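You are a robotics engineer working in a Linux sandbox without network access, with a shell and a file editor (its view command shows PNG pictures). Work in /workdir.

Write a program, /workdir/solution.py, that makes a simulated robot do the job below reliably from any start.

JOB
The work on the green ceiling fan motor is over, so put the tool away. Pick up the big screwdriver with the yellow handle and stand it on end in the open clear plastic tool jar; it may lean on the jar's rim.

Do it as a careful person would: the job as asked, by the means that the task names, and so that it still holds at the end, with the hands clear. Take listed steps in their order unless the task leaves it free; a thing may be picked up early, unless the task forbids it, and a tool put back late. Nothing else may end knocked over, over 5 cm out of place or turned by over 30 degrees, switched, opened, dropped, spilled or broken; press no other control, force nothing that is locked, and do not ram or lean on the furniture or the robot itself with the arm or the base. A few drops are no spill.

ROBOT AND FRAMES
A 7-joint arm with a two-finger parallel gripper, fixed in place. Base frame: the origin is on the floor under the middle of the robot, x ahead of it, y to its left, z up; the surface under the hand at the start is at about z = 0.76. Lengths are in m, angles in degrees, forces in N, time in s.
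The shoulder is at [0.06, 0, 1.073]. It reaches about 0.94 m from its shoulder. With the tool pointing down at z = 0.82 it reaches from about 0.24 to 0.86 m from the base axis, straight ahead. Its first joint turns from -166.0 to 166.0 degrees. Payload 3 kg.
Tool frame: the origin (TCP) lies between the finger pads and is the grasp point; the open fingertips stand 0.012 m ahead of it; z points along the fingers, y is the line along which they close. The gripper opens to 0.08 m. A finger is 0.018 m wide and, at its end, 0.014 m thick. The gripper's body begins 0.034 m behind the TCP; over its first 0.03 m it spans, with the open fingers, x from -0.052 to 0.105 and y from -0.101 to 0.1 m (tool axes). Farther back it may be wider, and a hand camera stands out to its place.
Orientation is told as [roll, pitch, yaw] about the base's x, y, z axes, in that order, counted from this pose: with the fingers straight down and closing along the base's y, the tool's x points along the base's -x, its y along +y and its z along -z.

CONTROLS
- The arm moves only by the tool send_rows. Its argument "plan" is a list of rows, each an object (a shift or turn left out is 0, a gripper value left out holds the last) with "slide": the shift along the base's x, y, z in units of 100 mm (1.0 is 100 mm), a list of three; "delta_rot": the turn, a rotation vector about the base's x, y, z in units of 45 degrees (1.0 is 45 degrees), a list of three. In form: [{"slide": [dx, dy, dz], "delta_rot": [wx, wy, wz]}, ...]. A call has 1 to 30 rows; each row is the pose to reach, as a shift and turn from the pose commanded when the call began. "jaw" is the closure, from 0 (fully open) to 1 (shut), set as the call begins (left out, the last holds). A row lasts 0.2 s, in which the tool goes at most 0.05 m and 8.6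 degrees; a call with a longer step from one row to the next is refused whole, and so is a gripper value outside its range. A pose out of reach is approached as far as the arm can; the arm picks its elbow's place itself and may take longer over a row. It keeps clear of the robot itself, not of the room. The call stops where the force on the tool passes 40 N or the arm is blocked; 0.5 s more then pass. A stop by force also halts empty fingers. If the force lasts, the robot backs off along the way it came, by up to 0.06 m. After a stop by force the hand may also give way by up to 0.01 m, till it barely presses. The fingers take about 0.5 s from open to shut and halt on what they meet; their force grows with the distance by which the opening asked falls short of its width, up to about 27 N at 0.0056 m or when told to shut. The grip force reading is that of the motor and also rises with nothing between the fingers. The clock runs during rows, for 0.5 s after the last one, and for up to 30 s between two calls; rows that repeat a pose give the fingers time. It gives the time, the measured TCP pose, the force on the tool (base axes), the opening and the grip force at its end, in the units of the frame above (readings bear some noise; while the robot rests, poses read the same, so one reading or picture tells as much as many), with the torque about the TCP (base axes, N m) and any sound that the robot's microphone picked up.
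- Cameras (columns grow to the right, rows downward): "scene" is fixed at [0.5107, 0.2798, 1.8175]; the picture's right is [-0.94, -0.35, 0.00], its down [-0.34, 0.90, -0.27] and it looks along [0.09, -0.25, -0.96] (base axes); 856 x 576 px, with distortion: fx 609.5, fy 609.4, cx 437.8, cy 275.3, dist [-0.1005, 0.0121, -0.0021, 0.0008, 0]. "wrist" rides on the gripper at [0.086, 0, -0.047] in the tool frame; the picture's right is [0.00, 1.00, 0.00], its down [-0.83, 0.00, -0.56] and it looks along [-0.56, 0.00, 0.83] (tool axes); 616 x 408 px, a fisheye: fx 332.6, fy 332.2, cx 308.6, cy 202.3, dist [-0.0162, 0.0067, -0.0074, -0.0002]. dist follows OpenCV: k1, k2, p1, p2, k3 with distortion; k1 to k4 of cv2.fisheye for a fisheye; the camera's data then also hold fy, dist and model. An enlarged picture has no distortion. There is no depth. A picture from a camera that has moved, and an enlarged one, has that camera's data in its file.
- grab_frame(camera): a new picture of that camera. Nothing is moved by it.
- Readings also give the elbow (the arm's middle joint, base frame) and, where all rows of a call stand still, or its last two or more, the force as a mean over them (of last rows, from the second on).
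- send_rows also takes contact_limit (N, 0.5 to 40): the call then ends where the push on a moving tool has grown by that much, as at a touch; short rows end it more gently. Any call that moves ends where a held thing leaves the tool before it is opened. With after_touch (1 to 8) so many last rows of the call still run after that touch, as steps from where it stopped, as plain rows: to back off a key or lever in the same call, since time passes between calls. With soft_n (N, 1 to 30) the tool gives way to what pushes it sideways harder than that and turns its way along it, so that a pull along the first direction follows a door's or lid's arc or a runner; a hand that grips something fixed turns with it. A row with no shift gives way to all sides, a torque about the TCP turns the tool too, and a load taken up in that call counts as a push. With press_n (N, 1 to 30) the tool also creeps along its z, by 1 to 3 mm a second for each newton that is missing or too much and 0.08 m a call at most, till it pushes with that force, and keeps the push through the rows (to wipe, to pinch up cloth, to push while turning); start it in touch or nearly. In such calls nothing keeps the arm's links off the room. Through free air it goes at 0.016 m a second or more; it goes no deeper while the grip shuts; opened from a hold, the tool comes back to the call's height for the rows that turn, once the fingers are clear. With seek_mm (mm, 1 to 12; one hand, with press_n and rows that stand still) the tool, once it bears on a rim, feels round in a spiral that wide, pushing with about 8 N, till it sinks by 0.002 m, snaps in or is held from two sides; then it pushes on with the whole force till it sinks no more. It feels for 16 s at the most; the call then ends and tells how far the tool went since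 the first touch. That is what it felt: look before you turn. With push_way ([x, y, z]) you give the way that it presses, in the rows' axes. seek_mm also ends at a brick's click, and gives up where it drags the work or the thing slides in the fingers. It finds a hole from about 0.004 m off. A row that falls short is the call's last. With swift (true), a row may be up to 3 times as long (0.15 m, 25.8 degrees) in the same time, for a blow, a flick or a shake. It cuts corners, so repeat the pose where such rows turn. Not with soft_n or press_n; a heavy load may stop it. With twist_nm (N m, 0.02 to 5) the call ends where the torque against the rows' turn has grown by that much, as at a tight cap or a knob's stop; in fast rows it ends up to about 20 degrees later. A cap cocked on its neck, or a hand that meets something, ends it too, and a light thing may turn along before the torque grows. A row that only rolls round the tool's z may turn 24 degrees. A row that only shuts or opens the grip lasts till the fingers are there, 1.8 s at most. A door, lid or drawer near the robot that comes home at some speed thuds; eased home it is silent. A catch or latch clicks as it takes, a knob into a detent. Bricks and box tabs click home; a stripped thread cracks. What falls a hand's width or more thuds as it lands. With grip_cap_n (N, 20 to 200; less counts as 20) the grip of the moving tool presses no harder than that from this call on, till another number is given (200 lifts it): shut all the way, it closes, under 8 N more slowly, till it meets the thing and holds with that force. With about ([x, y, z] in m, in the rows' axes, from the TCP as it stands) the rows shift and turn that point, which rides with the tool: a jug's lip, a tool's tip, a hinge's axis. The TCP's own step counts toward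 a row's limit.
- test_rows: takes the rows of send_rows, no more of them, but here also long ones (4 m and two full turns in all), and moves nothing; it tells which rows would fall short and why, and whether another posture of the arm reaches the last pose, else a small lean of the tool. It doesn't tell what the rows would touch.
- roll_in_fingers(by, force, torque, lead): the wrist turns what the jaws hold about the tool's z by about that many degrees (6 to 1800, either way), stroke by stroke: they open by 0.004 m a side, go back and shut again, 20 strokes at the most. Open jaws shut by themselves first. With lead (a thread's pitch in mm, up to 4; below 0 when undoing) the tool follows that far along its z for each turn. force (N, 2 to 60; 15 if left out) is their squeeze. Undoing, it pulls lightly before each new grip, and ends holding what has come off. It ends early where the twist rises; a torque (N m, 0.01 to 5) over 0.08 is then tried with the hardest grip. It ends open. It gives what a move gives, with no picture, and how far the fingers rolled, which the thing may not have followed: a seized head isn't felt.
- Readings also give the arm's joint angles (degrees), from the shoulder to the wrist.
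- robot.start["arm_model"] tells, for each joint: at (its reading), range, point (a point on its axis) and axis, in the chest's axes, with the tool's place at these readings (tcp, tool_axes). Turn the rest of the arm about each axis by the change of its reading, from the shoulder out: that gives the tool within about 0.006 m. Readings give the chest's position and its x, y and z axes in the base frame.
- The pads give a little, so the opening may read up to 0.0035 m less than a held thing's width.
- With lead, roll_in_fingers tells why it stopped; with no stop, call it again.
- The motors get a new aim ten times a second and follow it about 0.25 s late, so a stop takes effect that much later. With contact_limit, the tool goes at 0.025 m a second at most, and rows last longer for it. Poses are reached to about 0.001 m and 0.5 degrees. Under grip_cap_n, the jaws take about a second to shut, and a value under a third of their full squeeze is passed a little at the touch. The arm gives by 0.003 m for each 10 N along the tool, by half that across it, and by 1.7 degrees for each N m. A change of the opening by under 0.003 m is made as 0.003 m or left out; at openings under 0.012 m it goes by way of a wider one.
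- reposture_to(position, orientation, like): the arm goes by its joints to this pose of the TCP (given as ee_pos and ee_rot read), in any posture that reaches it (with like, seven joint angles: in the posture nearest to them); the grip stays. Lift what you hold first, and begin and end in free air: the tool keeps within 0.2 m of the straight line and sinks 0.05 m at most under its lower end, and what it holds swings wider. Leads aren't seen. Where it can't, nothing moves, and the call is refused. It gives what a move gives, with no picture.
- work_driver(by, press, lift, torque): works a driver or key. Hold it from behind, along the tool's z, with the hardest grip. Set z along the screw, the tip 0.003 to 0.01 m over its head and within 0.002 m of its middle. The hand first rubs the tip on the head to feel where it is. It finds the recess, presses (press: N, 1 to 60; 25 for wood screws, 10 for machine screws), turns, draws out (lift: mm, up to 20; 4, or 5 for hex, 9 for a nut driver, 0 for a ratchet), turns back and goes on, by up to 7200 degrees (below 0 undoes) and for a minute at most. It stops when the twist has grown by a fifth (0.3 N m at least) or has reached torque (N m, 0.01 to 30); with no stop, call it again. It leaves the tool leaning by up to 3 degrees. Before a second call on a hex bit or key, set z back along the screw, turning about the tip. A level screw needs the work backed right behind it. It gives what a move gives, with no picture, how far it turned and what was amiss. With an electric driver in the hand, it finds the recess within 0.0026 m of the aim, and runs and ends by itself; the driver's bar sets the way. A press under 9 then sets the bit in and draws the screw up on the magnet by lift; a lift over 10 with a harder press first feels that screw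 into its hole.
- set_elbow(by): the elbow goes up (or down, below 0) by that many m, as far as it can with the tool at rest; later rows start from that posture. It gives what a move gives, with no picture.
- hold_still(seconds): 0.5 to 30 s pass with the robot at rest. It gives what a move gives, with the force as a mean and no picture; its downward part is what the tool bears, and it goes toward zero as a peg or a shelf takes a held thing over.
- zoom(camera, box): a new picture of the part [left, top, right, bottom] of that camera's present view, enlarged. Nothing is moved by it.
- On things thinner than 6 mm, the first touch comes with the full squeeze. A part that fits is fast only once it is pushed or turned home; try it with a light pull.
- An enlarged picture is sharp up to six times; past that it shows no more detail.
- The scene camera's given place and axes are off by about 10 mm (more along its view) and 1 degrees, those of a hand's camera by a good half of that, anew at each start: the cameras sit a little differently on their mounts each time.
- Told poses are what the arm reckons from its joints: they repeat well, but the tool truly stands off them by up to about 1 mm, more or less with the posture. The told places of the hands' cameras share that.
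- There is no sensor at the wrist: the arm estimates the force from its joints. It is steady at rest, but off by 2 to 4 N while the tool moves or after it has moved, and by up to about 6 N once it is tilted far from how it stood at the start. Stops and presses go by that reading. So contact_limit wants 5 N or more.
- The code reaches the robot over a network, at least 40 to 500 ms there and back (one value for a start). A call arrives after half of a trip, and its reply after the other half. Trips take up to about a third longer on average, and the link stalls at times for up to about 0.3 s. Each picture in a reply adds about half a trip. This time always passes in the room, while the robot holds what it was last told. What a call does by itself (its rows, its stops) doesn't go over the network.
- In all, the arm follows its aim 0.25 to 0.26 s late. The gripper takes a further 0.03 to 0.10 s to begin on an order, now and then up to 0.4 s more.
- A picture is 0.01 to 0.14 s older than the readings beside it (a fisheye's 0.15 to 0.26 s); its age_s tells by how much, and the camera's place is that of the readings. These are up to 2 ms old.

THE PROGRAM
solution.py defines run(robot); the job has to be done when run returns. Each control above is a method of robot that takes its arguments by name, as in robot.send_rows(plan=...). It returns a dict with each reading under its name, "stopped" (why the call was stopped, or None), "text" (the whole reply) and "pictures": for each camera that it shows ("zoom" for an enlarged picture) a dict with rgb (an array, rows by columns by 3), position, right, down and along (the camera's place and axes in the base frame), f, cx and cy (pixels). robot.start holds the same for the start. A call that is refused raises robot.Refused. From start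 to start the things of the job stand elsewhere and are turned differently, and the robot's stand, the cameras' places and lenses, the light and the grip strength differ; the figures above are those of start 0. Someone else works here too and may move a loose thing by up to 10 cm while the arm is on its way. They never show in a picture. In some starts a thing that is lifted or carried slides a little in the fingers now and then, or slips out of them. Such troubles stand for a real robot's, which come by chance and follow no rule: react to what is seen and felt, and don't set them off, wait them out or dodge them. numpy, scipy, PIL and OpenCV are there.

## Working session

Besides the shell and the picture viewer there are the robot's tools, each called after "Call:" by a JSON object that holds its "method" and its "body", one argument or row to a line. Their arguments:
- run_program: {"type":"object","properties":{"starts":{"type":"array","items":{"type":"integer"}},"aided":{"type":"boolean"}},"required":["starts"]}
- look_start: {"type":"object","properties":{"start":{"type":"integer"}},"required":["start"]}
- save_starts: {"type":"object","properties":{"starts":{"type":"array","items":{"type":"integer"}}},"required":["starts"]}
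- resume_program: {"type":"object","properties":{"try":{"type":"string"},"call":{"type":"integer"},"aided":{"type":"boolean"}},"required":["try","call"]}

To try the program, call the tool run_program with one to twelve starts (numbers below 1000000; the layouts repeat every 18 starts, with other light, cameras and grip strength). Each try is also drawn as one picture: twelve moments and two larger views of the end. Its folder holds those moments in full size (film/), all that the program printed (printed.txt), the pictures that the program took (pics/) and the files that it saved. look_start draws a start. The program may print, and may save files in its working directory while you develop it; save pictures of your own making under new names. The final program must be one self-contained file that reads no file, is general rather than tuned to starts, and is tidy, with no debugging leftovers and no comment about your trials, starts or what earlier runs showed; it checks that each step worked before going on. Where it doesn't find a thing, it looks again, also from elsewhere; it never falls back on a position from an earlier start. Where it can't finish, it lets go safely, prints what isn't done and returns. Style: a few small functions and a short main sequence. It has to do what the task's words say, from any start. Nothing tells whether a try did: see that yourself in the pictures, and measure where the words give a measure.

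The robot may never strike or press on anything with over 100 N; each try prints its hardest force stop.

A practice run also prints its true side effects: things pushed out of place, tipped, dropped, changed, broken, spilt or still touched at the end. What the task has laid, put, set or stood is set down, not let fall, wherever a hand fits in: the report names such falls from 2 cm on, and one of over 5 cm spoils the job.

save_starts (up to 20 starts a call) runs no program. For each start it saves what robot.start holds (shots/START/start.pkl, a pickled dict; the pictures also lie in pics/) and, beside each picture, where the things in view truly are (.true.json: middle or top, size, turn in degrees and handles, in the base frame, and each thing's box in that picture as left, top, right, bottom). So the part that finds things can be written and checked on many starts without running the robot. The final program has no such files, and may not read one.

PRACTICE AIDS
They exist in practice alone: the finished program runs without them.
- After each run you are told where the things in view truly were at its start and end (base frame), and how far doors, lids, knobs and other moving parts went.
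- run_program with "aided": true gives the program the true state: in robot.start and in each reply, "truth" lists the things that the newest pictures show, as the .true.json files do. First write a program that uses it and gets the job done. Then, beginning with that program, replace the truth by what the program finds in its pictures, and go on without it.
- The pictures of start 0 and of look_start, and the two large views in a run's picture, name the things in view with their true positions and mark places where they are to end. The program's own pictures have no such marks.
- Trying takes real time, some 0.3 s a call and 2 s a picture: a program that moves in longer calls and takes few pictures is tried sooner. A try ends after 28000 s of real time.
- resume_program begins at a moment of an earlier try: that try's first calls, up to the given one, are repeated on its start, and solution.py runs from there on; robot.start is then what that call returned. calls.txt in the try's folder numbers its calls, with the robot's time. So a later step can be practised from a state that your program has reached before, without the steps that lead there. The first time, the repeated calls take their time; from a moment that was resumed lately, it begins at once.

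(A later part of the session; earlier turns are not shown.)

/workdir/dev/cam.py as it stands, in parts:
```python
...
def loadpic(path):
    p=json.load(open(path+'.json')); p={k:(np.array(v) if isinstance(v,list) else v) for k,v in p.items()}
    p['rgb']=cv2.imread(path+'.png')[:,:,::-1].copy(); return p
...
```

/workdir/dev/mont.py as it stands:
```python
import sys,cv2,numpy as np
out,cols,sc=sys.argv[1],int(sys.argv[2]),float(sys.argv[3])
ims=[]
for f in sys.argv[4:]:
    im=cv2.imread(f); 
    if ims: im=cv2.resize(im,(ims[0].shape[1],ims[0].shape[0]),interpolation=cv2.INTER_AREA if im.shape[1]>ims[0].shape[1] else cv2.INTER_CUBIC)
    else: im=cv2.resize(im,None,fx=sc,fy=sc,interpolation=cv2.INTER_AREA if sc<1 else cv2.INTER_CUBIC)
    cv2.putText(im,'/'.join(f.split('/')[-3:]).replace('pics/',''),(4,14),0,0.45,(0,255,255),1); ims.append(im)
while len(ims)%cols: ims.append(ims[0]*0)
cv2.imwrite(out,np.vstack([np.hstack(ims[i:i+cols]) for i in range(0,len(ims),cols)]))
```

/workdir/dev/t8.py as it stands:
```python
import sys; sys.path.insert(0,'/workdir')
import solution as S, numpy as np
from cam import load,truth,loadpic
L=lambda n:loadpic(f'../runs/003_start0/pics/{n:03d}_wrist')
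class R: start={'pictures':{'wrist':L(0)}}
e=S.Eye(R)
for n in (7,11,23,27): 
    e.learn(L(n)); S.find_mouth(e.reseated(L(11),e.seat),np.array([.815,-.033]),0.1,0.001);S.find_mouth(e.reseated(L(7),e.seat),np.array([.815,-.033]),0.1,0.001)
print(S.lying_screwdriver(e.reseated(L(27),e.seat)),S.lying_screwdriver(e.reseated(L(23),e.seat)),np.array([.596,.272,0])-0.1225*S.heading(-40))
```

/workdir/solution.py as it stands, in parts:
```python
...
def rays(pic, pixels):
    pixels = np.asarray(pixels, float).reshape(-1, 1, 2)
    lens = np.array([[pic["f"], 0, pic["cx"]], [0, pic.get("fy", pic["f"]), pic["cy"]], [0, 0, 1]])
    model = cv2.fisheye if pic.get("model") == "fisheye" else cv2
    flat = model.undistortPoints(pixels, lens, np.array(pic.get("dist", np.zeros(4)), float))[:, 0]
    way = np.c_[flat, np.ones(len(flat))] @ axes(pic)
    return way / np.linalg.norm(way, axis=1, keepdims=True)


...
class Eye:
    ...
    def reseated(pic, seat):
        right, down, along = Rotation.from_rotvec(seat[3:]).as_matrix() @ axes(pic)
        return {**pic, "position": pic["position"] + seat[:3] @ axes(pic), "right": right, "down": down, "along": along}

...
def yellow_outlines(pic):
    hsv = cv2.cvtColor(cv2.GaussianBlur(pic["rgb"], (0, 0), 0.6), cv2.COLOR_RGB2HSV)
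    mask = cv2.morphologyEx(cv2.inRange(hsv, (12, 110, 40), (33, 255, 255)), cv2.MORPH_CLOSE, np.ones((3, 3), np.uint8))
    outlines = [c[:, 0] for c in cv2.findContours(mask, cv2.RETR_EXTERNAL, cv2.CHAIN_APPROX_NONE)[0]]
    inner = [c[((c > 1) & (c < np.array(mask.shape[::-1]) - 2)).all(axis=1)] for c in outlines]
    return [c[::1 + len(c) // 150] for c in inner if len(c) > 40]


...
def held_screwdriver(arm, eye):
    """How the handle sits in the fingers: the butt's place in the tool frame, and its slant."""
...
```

Call:
{"method": "run_program", "body": {
  "starts": [0]
}}

```text
start 0: the program crashed; ended at 33 s after 23 calls; force stops 0; side effects: big screwdriver is still touched; picture: runs/006_start0/film.png
truly, at the start (base frame, m): yellow screwdriver middle [0.596, 0.272, 0.772], turned -40.0 degrees; plastic jar middle [0.815, -0.033, 0.85], turned -90.0 degrees
truly, at the end (base frame, m): yellow screwdriver middle [0.591, 0.263, 0.772], turned -40.0 degrees; plastic jar middle [0.815, -0.033, 0.85], turned -90.0 degrees; cover screw middle [0.821, 0.337, 0.801], turned -90.0 degrees; small screwdriver middle [0.792, 0.148, 0.765], turned 64.0 degrees; brown wire middle [0.885, 0.316, 0.828]; green fan motor middle [0.893, 0.292, 0.79], turned -90.0 degrees; green motor shaft middle [0.893, 0.292, 0.794], turned to -0.0 degrees (shut 0.0, open 360.0); yellow wire middle [0.893, 0.317, 0.828]; terminal block middle [0.882, 0.36, 0.821], turned 154.0 degrees; blue pliers middle [0.671, -0.028, 0.766], turned -159.0 degrees; cover screw middle [0.892, 0.208, 0.801], turned -90.0 degrees; small spanner middle [0.831, 0.085, 0.762], turned 138.0 degrees; big spanner middle [0.796, 0.047, 0.766], turned -177.0 degrees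; dusty green fan blade middle [0.749, 0.685, 0.764], turned 123.0 degrees; blue pliers handle middle [0.686, -0.04, 0.766], turned to 0.0 degrees (shut 0.0, open 32.0); hex screw middle [0.897, 0.182, 0.764], turned 145.0 degrees
truly, parts that move: green motor shaft turns from 0 (shut) to 360 (open) degrees: -0 at the start, -0 to -0 on the way, -0 at the end; blue pliers handle turns from 0 (shut) to 32 (open) degrees: 0 at the start, 0 to 0 on the way, 0 at the end; red pliers handle turns from 0 (shut) to 32 (open) degrees: -0 at the start, -0 to -0 on the way, -0 at the end
446   1.0154 139.4694   0.     106.    ] [-0.0003  0.0002  0.0003  0.0306 -0.      0.    ] w 0.0801 F [-0.1, -0.8, 0.0] q [28.1, 9.2, 12.0, 116.5, -22.2, 53.8, 93.5] None
   seat [ 0.0007 -0.0025  0.0013 -0.0201  0.0114 -0.0049] [199, 61, 189, 273] 5.5363
   lying? 1.037 0 [  0.5611   0.287  139.4268  -0.4233]
   lying? 0.2962 0.35831523 [  0.486    0.3516 319.2199  -0.4775]
   test [  0.5057   0.3346   0.7754 139.2199   0.     106.    ] every row is in reach
   go 24.5 [  0.5057   0.3346   1.0154 139.2199   0.     106.    ] [ 0.0004  0.0003  0.0002 -0.1922 -0.0961  0.1   ] w 0.0801 F [-0.1, 0.2, 0.7] q [28.5, 4.4, 12.5, 122.8, -21.4, 52.5, 95.0] None
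   seat [ 0.0012 -0.0086  0.0008 -0.0376  0.0236  0.0007] [199, 61, 189, 273, 261, 283] 5.5509
   lying? 1.6924 0 [  0.5511   0.2884 138.8741  -2.1381]
   lying? 1.3543 0.37733674 [  0.4773   0.3535 318.5062  -2.0085]
   go 27.2 [  0.4967   0.3363   0.8554 138.5062   0.     106.    ] [-0.0004  0.0001  0.0001 -0.034   0.0961  0.1   ] w 0.0801 F [-0.3, -1.1, -0.5] q [30.8, 20.5, 8.9, 126.9, -34.4, 35.2, 109.4] None
   lying? 1.4099 0 [  0.5544   0.2905 138.449   -5.1545]
   lying? 0.8805 0.29693007 [  0.4792   0.3572 318.5158  -9.0136]
   go 28.4 [  0.4986   0.34     0.8254 138.5158   0.     106.    ] [-0.0004 -0.0006 -0.0001 -0.1435  0.0961  0.1   ] w 0.0801 F [0.2, -1.6, 0.1] q [32.0, 24.9, 7.4, 125.4, -37.0, 32.7, 112.1] None
   go 31.3 [  0.4986   0.34     0.7754 138.5158   0.     106.    ] [ 0.0002 -0.0001  0.0006 -0.0434  0.0961  0.    ] w 0.0801 F [-0.2, -0.3, 0.5] q [40.3, 31.6, -1.5, 123.7, -35.6, 26.5, 112.8] None
   jaws 0 0.0226 26.5
Traceback (most recent call last):
  File "solution.py", line 555, in run
    pick_up(arm, eye)
    ~~~~~~~^^^^^^^^^^
  File "solution.py", line 499, in pick_up
    held_screwdriver(arm, eye)
    ~~~~~~~~~~~~~~~~^^^^^^^^^^
  File "solution.py", line 317, in held_screwdriver
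    outlines = [c for c in yellow_outlines(pic) if cv2.pointPolygonTest(cv2.convexHull(c), tuple(near), True) > -15]
                                                                        ~~~~~~~~~~~~~~^^^
cv2.error: OpenCV(4.12.0) /io/opencv/modules/imgproc/src/convhull.cpp:143: error: (-215:Assertion failed) total >= 0 && (depth == CV_32F || depth == CV_32S) in function 'convexHull'
```

```bash
cd /workdir; d=$(ls -d runs/* | tail -1); cut -c1-260 $d/printed.txt
```

```text
   mouth [ 0.826 -0.008  0.94 ] 0.6111867
   go 5.0 [  0.5255   0.1825   1.2    295.4016   0.      60.    ] [-0.0003  0.0002  0.0001  0.0484  0.0866 -0.    ] w 0.0801 F [1.0, -0.1, -0.6] q [32.6, -10.6, 0.0, 114.1, -30.1, 81.7, -77.0] None
   go 7.1 [  0.7402   0.1727   1.12   295.4016   0.      40.    ] [-0.0003 -0.0001 -0.0002  0.1689 -0.1932  0.0996] w 0.0801 F [0.9, -1.2, -2.1] q [28.9, 26.3, -3.7, 83.2, -49.9, 77.4, -75.3] None
   seat [-0.001  -0.0005  0.0006  0.0002  0.0027 -0.0007] [199] 5.3703
   mouth [ 0.824 -0.026  0.94 ] 0.7011516
   go 9.3 [  0.7873   0.0562   1.04   294.0509   0.      40.    ] [-0.0003 -0.0006  0.0001 -0.1211  0.1928 -0.0004] w 0.0801 F [0.1, -0.1, -2.2] q [22.0, 31.3, -10.0, 87.5, -51.3, 62.5, -74.6] None
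   go 11.9 [  0.8057   0.0151   1.04   294.0509   0.      40.    ] [-0.0003 -0.0001 -0.0001 -0.1211  0.1928 -0.0004] w 0.0801 F [0.1, -0.2, -0.3] q [18.6, 33.0, -10.9, 85.4, -51.1, 59.6, -77.5] None
   seat [-0.0035  0.0009  0.0011  0.0037  0.0149 -0.0053] [199, 61, 189] 5.5283
   mouth [ 0.827 -0.026  0.94 ] 0.5771867
   spot [-0.018  -0.0355  0.    ]
   go 14.4 [  0.7455   0.1566   1.1    294.0585   0.      40.    ] [-0.0005 -0.     -0.0003 -0.1287  0.1928 -0.0004] w 0.0801 F [0.4, 0.1, -0.5] q [29.4, 27.2, -6.3, 84.6, -49.3, 75.2, -73.7] None
   go 16.8 [  0.5297   0.1715   1.1    294.0585   0.      90.    ] [-0.0002  0.0003  0.0005 -0.2585  0.     -0.2   ] w 0.0801 F [0.0, -1.6, -0.3] q [22.3, -9.4, -2.1, 124.9, -0.6, 64.5, -93.2] None
   lying? 1.1416 0.004719019 [  0.5945   0.2957 139.5327  -0.5403]
   lying? 0.7075 0.74050784 [  0.5175   0.3615 319.4694  -0.4083]
   test [  0.5372   0.3446   0.7754 139.4694   0.     106.    ] every row is in reach
   go 22.7 [  0.5372   0.3446   1.0154 139.4694   0.     106.    ] [-0.0003  0.0002  0.0003  0.0306 -0.      0.    ] w 0.0801 F [-0.1, -0.8, 0.0] q [28.1, 9.2, 12.0, 116.5, -22.2, 53.8, 93.5] None
   seat [ 0.0007 -0.0025  0.0013 -0.0201  0.0114 -0.0049] [199, 61, 189, 273] 5.5363
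   lying? 1.037 0 [  0.5611   0.287  139.4268  -0.4233]
   lying? 0.2962 0.35831523 [  0.486    0.3516 319.2199  -0.4775]
   test [  0.5057   0.3346   0.7754 139.2199   0.     106.    ] every row is in reach
   go 24.5 [  0.5057   0.3346   1.0154 139.2199   0.     106.    ] [ 0.0004  0.0003  0.0002 -0.1922 -0.0961  0.1   ] w 0.0801 F [-0.1, 0.2, 0.7] q [28.5, 4.4, 12.5, 122.8, -21.4, 52.5, 95.0] None
   seat [ 0.0012 -0.0086  0.0008 -0.0376  0.0236  0.0007] [199, 61, 189, 273, 261, 283] 5.5509
   lying? 1.6924 0 [  0.5511   0.2884 138.8741  -2.1381]
   lying? 1.3543 0.37733674 [  0.4773   0.3535 318.5062  -2.0085]
   go 27.2 [  0.4967   0.3363   0.8554 138.5062   0.     106.    ] [-0.0004  0.0001  0.0001 -0.034   0.0961  0.1   ] w 0.0801 F [-0.3, -1.1, -0.5] q [30.8, 20.5, 8.9, 126.9, -34.4, 35.2, 109.4] None
   lying? 1.4099 0 [  0.5544   0.2905 138.449   -5.1545]
   lying? 0.8805 0.29693007 [  0.4792   0.3572 318.5158  -9.0136]
   go 28.4 [  0.4986   0.34     0.8254 138.5158   0.     106.    ] [-0.0004 -0.0006 -0.0001 -0.1435  0.0961  0.1   ] w 0.0801 F [0.2, -1.6, 0.1] q [32.0, 24.9, 7.4, 125.4, -37.0, 32.7, 112.1] None
   go 31.3 [  0.4986   0.34     0.7754 138.5158   0.     106.    ] [ 0.0002 -0.0001  0.0006 -0.0434  0.0961  0.    ] w 0.0801 F [-0.2, -0.3, 0.5] q [40.3, 31.6, -1.5, 123.7, -35.6, 26.5, 112.8] None
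   jaws 0 0.0226 26.5
Traceback (most recent call last):
  File "solution.py", line 555, in run
    pick_up(arm, eye)
    ~~~~~~~^^^^^^^^^^
  File "solution.py", line 499, in pick_up
    held_screwdriver(arm, eye)
    ~~~~~~~~~~~~~~~~^^^^^^^^^^
  File "solution.py", line 317, in held_screwdriver
    outlines = [c for c in yellow_outlines(pic) if cv2.pointPolygonTest(cv2.convexHull(c), tuple(near), True) > -15]
                                                                        ~~~~~~~~~~~~~~^^^
cv2.error: OpenCV(4.12.0) /io/opencv/modules/imgproc/src/convhull.cpp:143: error: (-215:Assertion failed) total >= 0 && (depth == CV_32F || depth == CV_32S) in function 'convexHull'
```

```bash
cd /workdir; python3 - <<'E'
s=open('solution.py').read()
s=s.replace("pixels = np.asarray(pixels, float).reshape(-1, 1, 2)","pixels = np.ascontiguousarray(pixels, float).reshape(-1, 1, 2)")
s=s.replace("return [c[::1 + len(c) // 150] for c","return [c[::1 + len(c) // 150].copy() for c")
open('solution.py','w').write(s)
E
cat >> dev/t8.py <<'E'
import re
txt=open('../runs/002_start0/printed.txt').read()
P=[(eval(a),eval(b)) for a,b in re.findall(r'ee_pos: (\[.*?\]) \| ee_rot: (\[.*?\])',txt)]
for n,k in ((22,8),(24,9),(29,12),(32,13),(34,14)):
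    class A(S.Arm):
        def __init__(s): s.reading={'ee_pos':P[k][0],'ee_rot':P[k][1],'joint angles':[0]*7,'width':.022,'grasp_force':20}
    e.look=lambda:e.reseated(loadpic(f'../runs/002_start0/pics/{n:03d}_wrist'),e.seat)
    S.held_screwdriver(A(),e)
E
cd dev; python3 t8.py
```

```text
   seat [ 0.0025  0.0004  0.0011 -0.001  -0.0179  0.0007] [190] 0.6338
   mouth [ 0.815 -0.033  0.94 ] 0.55843794
   mouth [ 0.814 -0.03   0.94 ] 0.7223825
   seat [ 0.0039  0.0011  0.0014 -0.0012 -0.0167 -0.0054] [190, 132, 191] 0.7254
   mouth [ 0.814 -0.033  0.94 ] 0.5588046
   mouth [ 0.813 -0.03   0.94 ] 0.727767
   seat [ 0.0024  0.0018  0.0019 -0.0024 -0.0183 -0.0024] [190, 132, 191, 235, 79, 19] 0.7149
   mouth [ 0.815 -0.032  0.94 ] 0.5581297
   mouth [ 0.814 -0.029  0.94 ] 0.72910887
   seat [ 0.0026  0.002   0.0006 -0.0027 -0.0186 -0.0035] [190, 132, 191, 235, 79, 19, 167, 47, 179] 0.6172
   mouth [ 0.814 -0.032  0.94 ] 0.5551059
   mouth [ 0.814 -0.03   0.94 ] 0.71578014
   lying? 0.9936 0 [  0.578    0.285  140.2947  -0.3642]
   lying? 0.3906 0.3403058 [  0.5005   0.3492 320.4049  -0.4033]
   lying? 1.1613 0 [  0.5787   0.2846 140.5441  -0.444 ]
   lying? 0.5324 0.35988545 [  0.5005   0.3492 320.4129  -0.3819]
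(array([0.50053941, 0.34915899, 0.7724    ]), np.float64(320.40485337234077)) (array([0.50051925, 0.34916151, 0.7724    ]), np.float64(320.41292288347887)) [0.50215956 0.35074148 0.        ]
   held 0.6503 [ 0.0264 -0.0015  0.0009 16.9606] from butt 0.025 tip [-0.208  -0.0015  0.0724]
   held 0.5515 [ 0.026  -0.0016  0.0008 16.6623] from butt 0.0247 tip [-0.2087 -0.0016  0.071 ]
   held 0.4798 [ 0.0269  0.0006  0.0007 17.3329] from butt 0.0254 tip [-0.207   0.0006  0.0737]
   held 0.4377 [ 0.0266  0.0004  0.0006 17.6316] from butt 0.0251 tip [-0.2069  0.0004  0.0748]
   held 0.4847 [ 0.0269  0.0002  0.0007 17.4698] from butt 0.0255 tip [-0.2068  0.0002  0.0742]
```

Call:
{"method": "run_program", "body": {
  "starts": [0]
}}

```text
start 0: the program ran to its end; ended at 75 s after 49 calls; force stops 0; side effects: none; picture: runs/007_start0/film.png
truly, at the start (base frame, m): yellow screwdriver middle [0.596, 0.272, 0.772], turned -40.0 degrees; plastic jar middle [0.815, -0.033, 0.85], turned -90.0 degrees
truly, at the end (base frame, m): yellow screwdriver middle [0.805, -0.026, 0.877], turned 38.0 degrees; plastic jar middle [0.816, -0.033, 0.85], turned -90.0 degrees; small screwdriver middle [0.792, 0.148, 0.765], turned 64.0 degrees; cover screw middle [0.892, 0.208, 0.801], turned -90.0 degrees; green screwdriver middle [0.825, -0.031, 0.814], turned 103.0 degrees; brown wire middle [0.885, 0.316, 0.828]; big spanner middle [0.796, 0.047, 0.766], turned -177.0 degrees; yellow wire middle [0.893, 0.317, 0.828]; small spanner middle [0.831, 0.085, 0.762], turned 138.0 degrees; centre punch middle [0.81, -0.035, 0.802], turned 104.0 degrees; cover screw middle [0.821, 0.337, 0.801], turned -90.0 degrees; ring spanner middle [0.884, 0.091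, 0.767], turned -62.0 degrees; green motor shaft middle [0.893, 0.292, 0.794], turned to -0.0 degrees (shut 0.0, open 360.0); hex screw middle [0.897, 0.182, 0.764], turned 145.0 degrees; green wire middle [0.929, 0.326, 0.831]; green fan motor middle [0.893, 0.292, 0.79], turned -90.0 degrees
truly, parts that move: green motor shaft turns from 0 (shut) to 360 (open) degrees: -0 at the start, -0 to -0 on the way, -0 at the end; blue pliers handle turns from 0 (shut) to 32 (open) degrees: 0 at the start, 0 to 0 on the way, 0 at the end; red pliers handle turns from 0 (shut) to 32 (open) degrees: -0 at the start, -0 to -0 on the way, -0 at the end
rom butt 0.025 tip [-0.2012  0.0003  0.0894]
   go 51.5 [  0.8233  -0.0232   1.185  293.5698  -0.      22.2132] [ 0.0001 -0.0003  0.0005 -0.0698  0.     -0.3132] w 0.0226 F [1.2, -0.3, -3.5] q [11.0, 29.8, -0.8, 76.4, -71.2, 72.0, -79.3] None
   go 56.2 [  0.8117  -0.0257   1.089  293.5698   5.084   21.2011] [-0.0001  0.0001 -0.0002  0.0729 -0.0305  0.2387] w 0.0226 F [0.2, -1.4, -2.1] q [11.5, 30.5, -2.5, 87.6, -76.3, 65.8, -62.3] None
   go 60.7 [  0.7857  -0.0314   0.9984 293.5698  17.2803  18.8242] [-0.0003 -0.0004  0.0002  0.0792 -0.1729 -0.0358] w 0.0226 F [0.8, 0.3, -1.4] q [13.3, 31.8, -5.3, 98.6, -86.7, 61.2, -35.3] None
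   held 0.4617 [ 0.026   0.0001 -0.0039 23.1595] from butt 0.0254 tip [-0.1993  0.0001  0.0925]
   mouth [ 0.816 -0.034  0.94 ] 0.27465886
   go 62.5 [  0.7898  -0.0306   0.9863 293.5698  16.1267  19.9901] [ 0.0002  0.0002  0.0003  0.254   0.1774 -0.1095] w 0.0226 F [0.6, -0.3, -2.4] q [12.9, 33.4, -5.1, 97.4, -86.1, 60.3, -36.1] None
   go 66.1 [  0.7898  -0.0306   0.9632 293.5698  16.1267  19.9901] [ 0.0001  0.0001  0.013   0.25    0.2453 -0.1646] w 0.0226 F [-0.1, -0.9, -1.3] q [13.0, 34.4, -5.2, 97.3, -86.5, 60.1, -35.0] stopped in row 15: the force on the tool changed by as much as was asked; the commanded pose now lies on the row's line, as far along as the tool got
   time: 66.1
ee_pos: [0.7899, -0.0305, 0.9762]
ee_rot: [-40.9, 64.5, 75.8]
contact_force: [-0.1, -0.9, -1.3]
wrist_torque: [-0.24, -0.11, 0.21]
width: 0.0226
grasp_force: 27.2
joint angles: [13.0, 34.4, -5.2, 97.3, -86.5, 60.1, -35.0]
elbow: [0.3021, 0.0479, 1.287]
joints allow a turn about the tool's z of: [150.0, -170.0]
chest position: [-0.0, 0.0, 1.073]
chest axes: [[1.0, 0.0, 0.0], [0.0, 1.0, 0.0], [0.0, 0.0, 1.0]]
stopped in row 15: the force on the tool changed by as much as was asked; the commanded pose now lies on the row's line, as far along as the tool got
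   touch 0.0019
   held 0.4354 [ 0.0257  0.0002 -0.0034 22.9174] from butt 0.025 tip [-0.2     0.0002  0.092 ]
   jaws 0.03 0.0296 0.1
   jaws 0.042 0.0416 0.0
   jaws 0.056 0.0556 0.3
   jaws 0.08 0.0798 0.0
   go 72.8 [  0.7616   0.0335   0.9962 293.8199  16.372   19.8254] [ 0.0004 -0.0001  0.0001  0.      0.      0.    ] w 0.0798 F [0.5, -2.2, -1.3] q [17.8, 30.2, -2.7, 100.9, -83.1, 66.2, -35.2] None
   go 74.7 [  0.734    0.1513   1.1    293.5698   0.      40.    ] [-0.0003  0.0002 -0.0002  0.0247 -0.2582  0.1993] w 0.0798 F [-0.9, -2.0, -1.1] q [18.8, 25.3, 7.3, 87.0, -54.5, 78.3, -71.2] None
```

```bash
cd /workdir; d=$(ls -d runs/* | tail -1); cut -c1-230 $d/printed.txt | tail -n +4; python3 dev/mont.py pics/a.png 3 1 $(ls $d/pics/*wrist.png | tail -12)
```

```text
   seat [ 0.0021  0.0012  0.0016 -0.0009 -0.0191 -0.001 ] [200] 0.6804
   mouth [ 0.815 -0.029  0.94 ] 0.6979306
   go 9.3 [  0.7787   0.0533   1.04   293.8003   0.      40.    ] [-0.0001 -0.0003  0.0003  0.0463 -0.1283 -0.1002] w 0.0801 F [0.5, -0.4, -2.2] q [22.2, 29.8, -10.0, 89.8, -51.8, 62.4, -74.1] None
   go 11.9 [  0.7968   0.0122   1.04   293.8003   0.      40.    ] [ 0.0002 -0.0005  0.      0.0465 -0.1286 -0.0002] w 0.0801 F [0.3, -0.3, -0.7] q [18.8, 31.5, -11.0, 87.7, -51.6, 59.3, -76.9] None
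   seat [ 0.0042  0.0011  0.0011  0.0006 -0.0173 -0.012 ] [200, 128, 180] 0.7308
   mouth [ 0.814 -0.032  0.94 ] 0.57160515
   spot [0.039  0.0085 0.    ]
   go 14.3 [  0.734    0.1513   1.1    293.5698   0.      40.    ] [ 0.0003 -0.      0.0005 -0.0698  0.     -0.1   ] w 0.0801 F [0.7, -0.3, -0.9] q [29.5, 25.1, -6.2, 87.6, -49.6, 75.2, -72.8] None
   go 16.7 [  0.5311   0.1675   1.1    293.5698   0.      90.    ] [-0.0001 -0.0001  0.0001  0.1304  0.1    -0.1   ] w 0.0801 F [-0.2, -1.7, 0.0] q [22.8, -9.5, -3.0, 125.0, -0.6, 64.3, -93.7] None
   lying? 1.2156 0 [  0.5751   0.285  139.6932  -0.6736]
   lying? 0.7363 0.74971485 [  0.4977   0.3505 319.7923  -0.5182]
   test [  0.5176   0.3337   0.7754 139.7923   0.     106.    ] every row is in reach
   go 22.6 [  0.5176   0.3337   1.0154 139.7923   0.     106.    ] [-0.0001 -0.      0.0005 -0.0197  0.0962 -0.1   ] w 0.0801 F [0.1, -1.3, -0.8] q [24.8, 5.7, 15.4, 121.2, -21.8, 52.7, 93.5] None
   seat [ 0.0027  0.0012  0.0014 -0.0004 -0.0184 -0.0062] [200, 128, 180, 264, 126, 34] 0.831
   lying? 1.132 0 [  0.5793   0.2845 140.4633  -0.5271]
   lying? 0.5494 0.4277289 [  0.5012   0.3491 320.3298  -0.4476]
   go 24.9 [  0.5212   0.3325   0.8554 140.3298   0.     106.    ] [-0.0007  0.      0.0001 -0.0572  0.0962 -0.1   ] w 0.0801 F [-0.3, -0.6, 0.2] q [27.2, 22.6, 10.7, 123.9, -35.3, 35.5, 106.0] None
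   lying? 0.9043 0 [  0.5776   0.285  140.3056  -0.5854]
   lying? 0.4137 0.33299088 [  0.5002   0.3494 320.2276  -0.674 ]
   go 26.1 [  0.5202   0.3328   0.8254 140.2276   0.     106.    ] [-0.0004 -0.0001  0.0001  0.1176  0.1923 -0.0999] w 0.0801 F [-1.0, 0.5, -0.2] q [28.4, 26.4, 9.0, 123.2, -38.0, 32.8, 108.7] None
   go 29.1 [  0.5202   0.3328   0.7754 140.2276   0.     106.    ] [-0.0001  0.0004 -0.0001  0.045   0.0962 -0.1   ] w 0.0801 F [-0.3, -1.0, 0.0] q [30.7, 33.2, 5.9, 120.9, -42.0, 28.5, 112.9] None
   jaws 0 0.0226 27.1
   held 0.7783 [ 0.0249 -0.001  -0.0026 21.2662] from butt 0.0242 tip [-0.2034 -0.001   0.0862]
   go 32.2 [  0.5202   0.3328   0.8054 140.2276   0.     106.    ] [-0.0003 -0.0002 -0.0001  0.045   0.0962 -0.1   ] w 0.0226 F [-0.7, 0.5, -1.9] q [29.6, 29.0, 7.4, 122.5, -39.4, 30.9, 110.3] None
   held 0.7339 [ 0.0246 -0.0016 -0.0022 20.9026] from butt 0.0238 tip [-0.2043 -0.0016  0.0852]
   go 34.6 [  0.5202   0.3328   1.01   140.2276   0.     106.    ] [-0.0007  0.      0.0005  0.145   0.0962 -0.1   ] w 0.0226 F [-0.3, 0.1, -1.6] q [26.0, 6.2, 13.9, 121.3, -22.0, 51.9, 93.0] None
   go 40.1 [  0.5311   0.1675   1.05   293.5698   0.     106.    ] [ 0.0005 -0.0005 -0.0001 -0.3698  0.     -0.2   ] w 0.0226 F [-0.1, -0.4, -0.4] q [24.4, -5.4, -9.6, 128.2, 17.0, 60.6, -107.2] None
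   held 0.3564 [ 0.0243  0.0004 -0.0025 20.4675] from butt 0.0236 tip [-0.2053  0.0004  0.0831]
   go 44.0 [  0.5311   0.1675   1.05   293.5698   0.      16.    ] [ 0.0003  0.0003  0.0009 -0.0698 -0.      0.    ] w 0.0226 F [0.3, -1.2, -3.1] q [32.2, 8.5, 10.3, 125.1, -66.6, 93.0, -43.0] None
   held 0.4205 [ 0.0255  0.0005 -0.0032 22.6754] from butt 0.0247 tip [-0.2006  0.0005  0.0913]
   go 46.5 [  0.702    0.2246   1.185  293.5698   0.      16.    ] [-0.      0.0001 -0.0001 -0.0698 -0.      0.    ] w 0.0226 F [-0.2, 0.1, -3.2] q [31.6, 28.4, 7.0, 79.7, -73.3, 99.1, -68.4] None
   mouth [ 0.812 -0.028  0.94 ] 0.609042
   jar moved [-0.002  0.004  0.   ]
   held 0.4168 [ 0.0253  0.0003 -0.003  21.9716] from butt 0.0246 tip [-0.2019  0.0003  0.0886]
   go 50.2 [  0.8233  -0.0232   1.1854 293.5698  -0.      21.9716] [ 0.0002 -0.0005  0.     -0.0698  0.     -0.0716] w 0.0226 F [0.9, -0.3, -3.5] q [11.0, 29.8, -0.8, 76.4, -71.2, 72.0, -79.3] None
   held 0.4426 [ 0.0256  0.0003 -0.0033 22.2132] from butt 0.025 tip [-0.2012  0.0003  0.0894]
   go 51.5 [  0.8233  -0.0232   1.185  293.5698  -0.      22.2132] [ 0.0001 -0.0003  0.0005 -0.0698  0.     -0.3132] w 0.0226 F [1.2, -0.3, -3.5] q [11.0, 29.8, -0.8, 76.4, -71.2, 72.0, -79.3] None
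   go 56.2 [  0.8117  -0.0257   1.089  293.5698   5.084   21.2011] [-0.0001  0.0001 -0.0002  0.0729 -0.0305  0.2387] w 0.0226 F [0.2, -1.4, -2.1] q [11.5, 30.5, -2.5, 87.6, -76.3, 65.8, -62.3] None
   go 60.7 [  0.7857  -0.0314   0.9984 293.5698  17.2803  18.8242] [-0.0003 -0.0004  0.0002  0.0792 -0.1729 -0.0358] w 0.0226 F [0.8, 0.3, -1.4] q [13.3, 31.8, -5.3, 98.6, -86.7, 61.2, -35.3] None
   held 0.4617 [ 0.026   0.0001 -0.0039 23.1595] from butt 0.0254 tip [-0.1993  0.0001  0.0925]
   mouth [ 0.816 -0.034  0.94 ] 0.27465886
   go 62.5 [  0.7898  -0.0306   0.9863 293.5698  16.1267  19.9901] [ 0.0002  0.0002  0.0003  0.254   0.1774 -0.1095] w 0.0226 F [0.6, -0.3, -2.4] q [12.9, 33.4, -5.1, 97.4, -86.1, 60.3, -36.1] None
   go 66.1 [  0.7898  -0.0306   0.9632 293.5698  16.1267  19.9901] [ 0.0001  0.0001  0.013   0.25    0.2453 -0.1646] w 0.0226 F [-0.1, -0.9, -1.3] q [13.0, 34.4, -5.2, 97.3, -86.5, 60.1, -35.0] stopped in row 15: the force on the 
   time: 66.1
ee_pos: [0.7899, -0.0305, 0.9762]
ee_rot: [-40.9, 64.5, 75.8]
contact_force: [-0.1, -0.9, -1.3]
wrist_torque: [-0.24, -0.11, 0.21]
width: 0.0226
grasp_force: 27.2
joint angles: [13.0, 34.4, -5.2, 97.3, -86.5, 60.1, -35.0]
elbow: [0.3021, 0.0479, 1.287]
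joints allow a turn about the tool's z of: [150.0, -170.0]
chest position: [-0.0, 0.0, 1.073]
chest axes: [[1.0, 0.0, 0.0], [0.0, 1.0, 0.0], [0.0, 0.0, 1.0]]
stopped in row 15: the force on the tool changed by as much as was asked; the commanded pose now lies on the row's line, as far along as the tool got
   touch 0.0019
   held 0.4354 [ 0.0257  0.0002 -0.0034 22.9174] from butt 0.025 tip [-0.2     0.0002  0.092 ]
   jaws 0.03 0.0296 0.1
   jaws 0.042 0.0416 0.0
   jaws 0.056 0.0556 0.3
   jaws 0.08 0.0798 0.0
   go 72.8 [  0.7616   0.0335   0.9962 293.8199  16.372   19.8254] [ 0.0004 -0.0001  0.0001  0.      0.      0.    ] w 0.0798 F [0.5, -2.2, -1.3] q [17.8, 30.2, -2.7, 100.9, -83.1, 66.2, -35.2] None
   go 74.7 [  0.734    0.1513   1.1    293.5698   0.      40.    ] [-0.0003  0.0002 -0.0002  0.0247 -0.2582  0.1993] w 0.0798 F [-0.9, -2.0, -1.1] q [18.8, 25.3, 7.3, 87.0, -54.5, 78.3, -71.2] None
```

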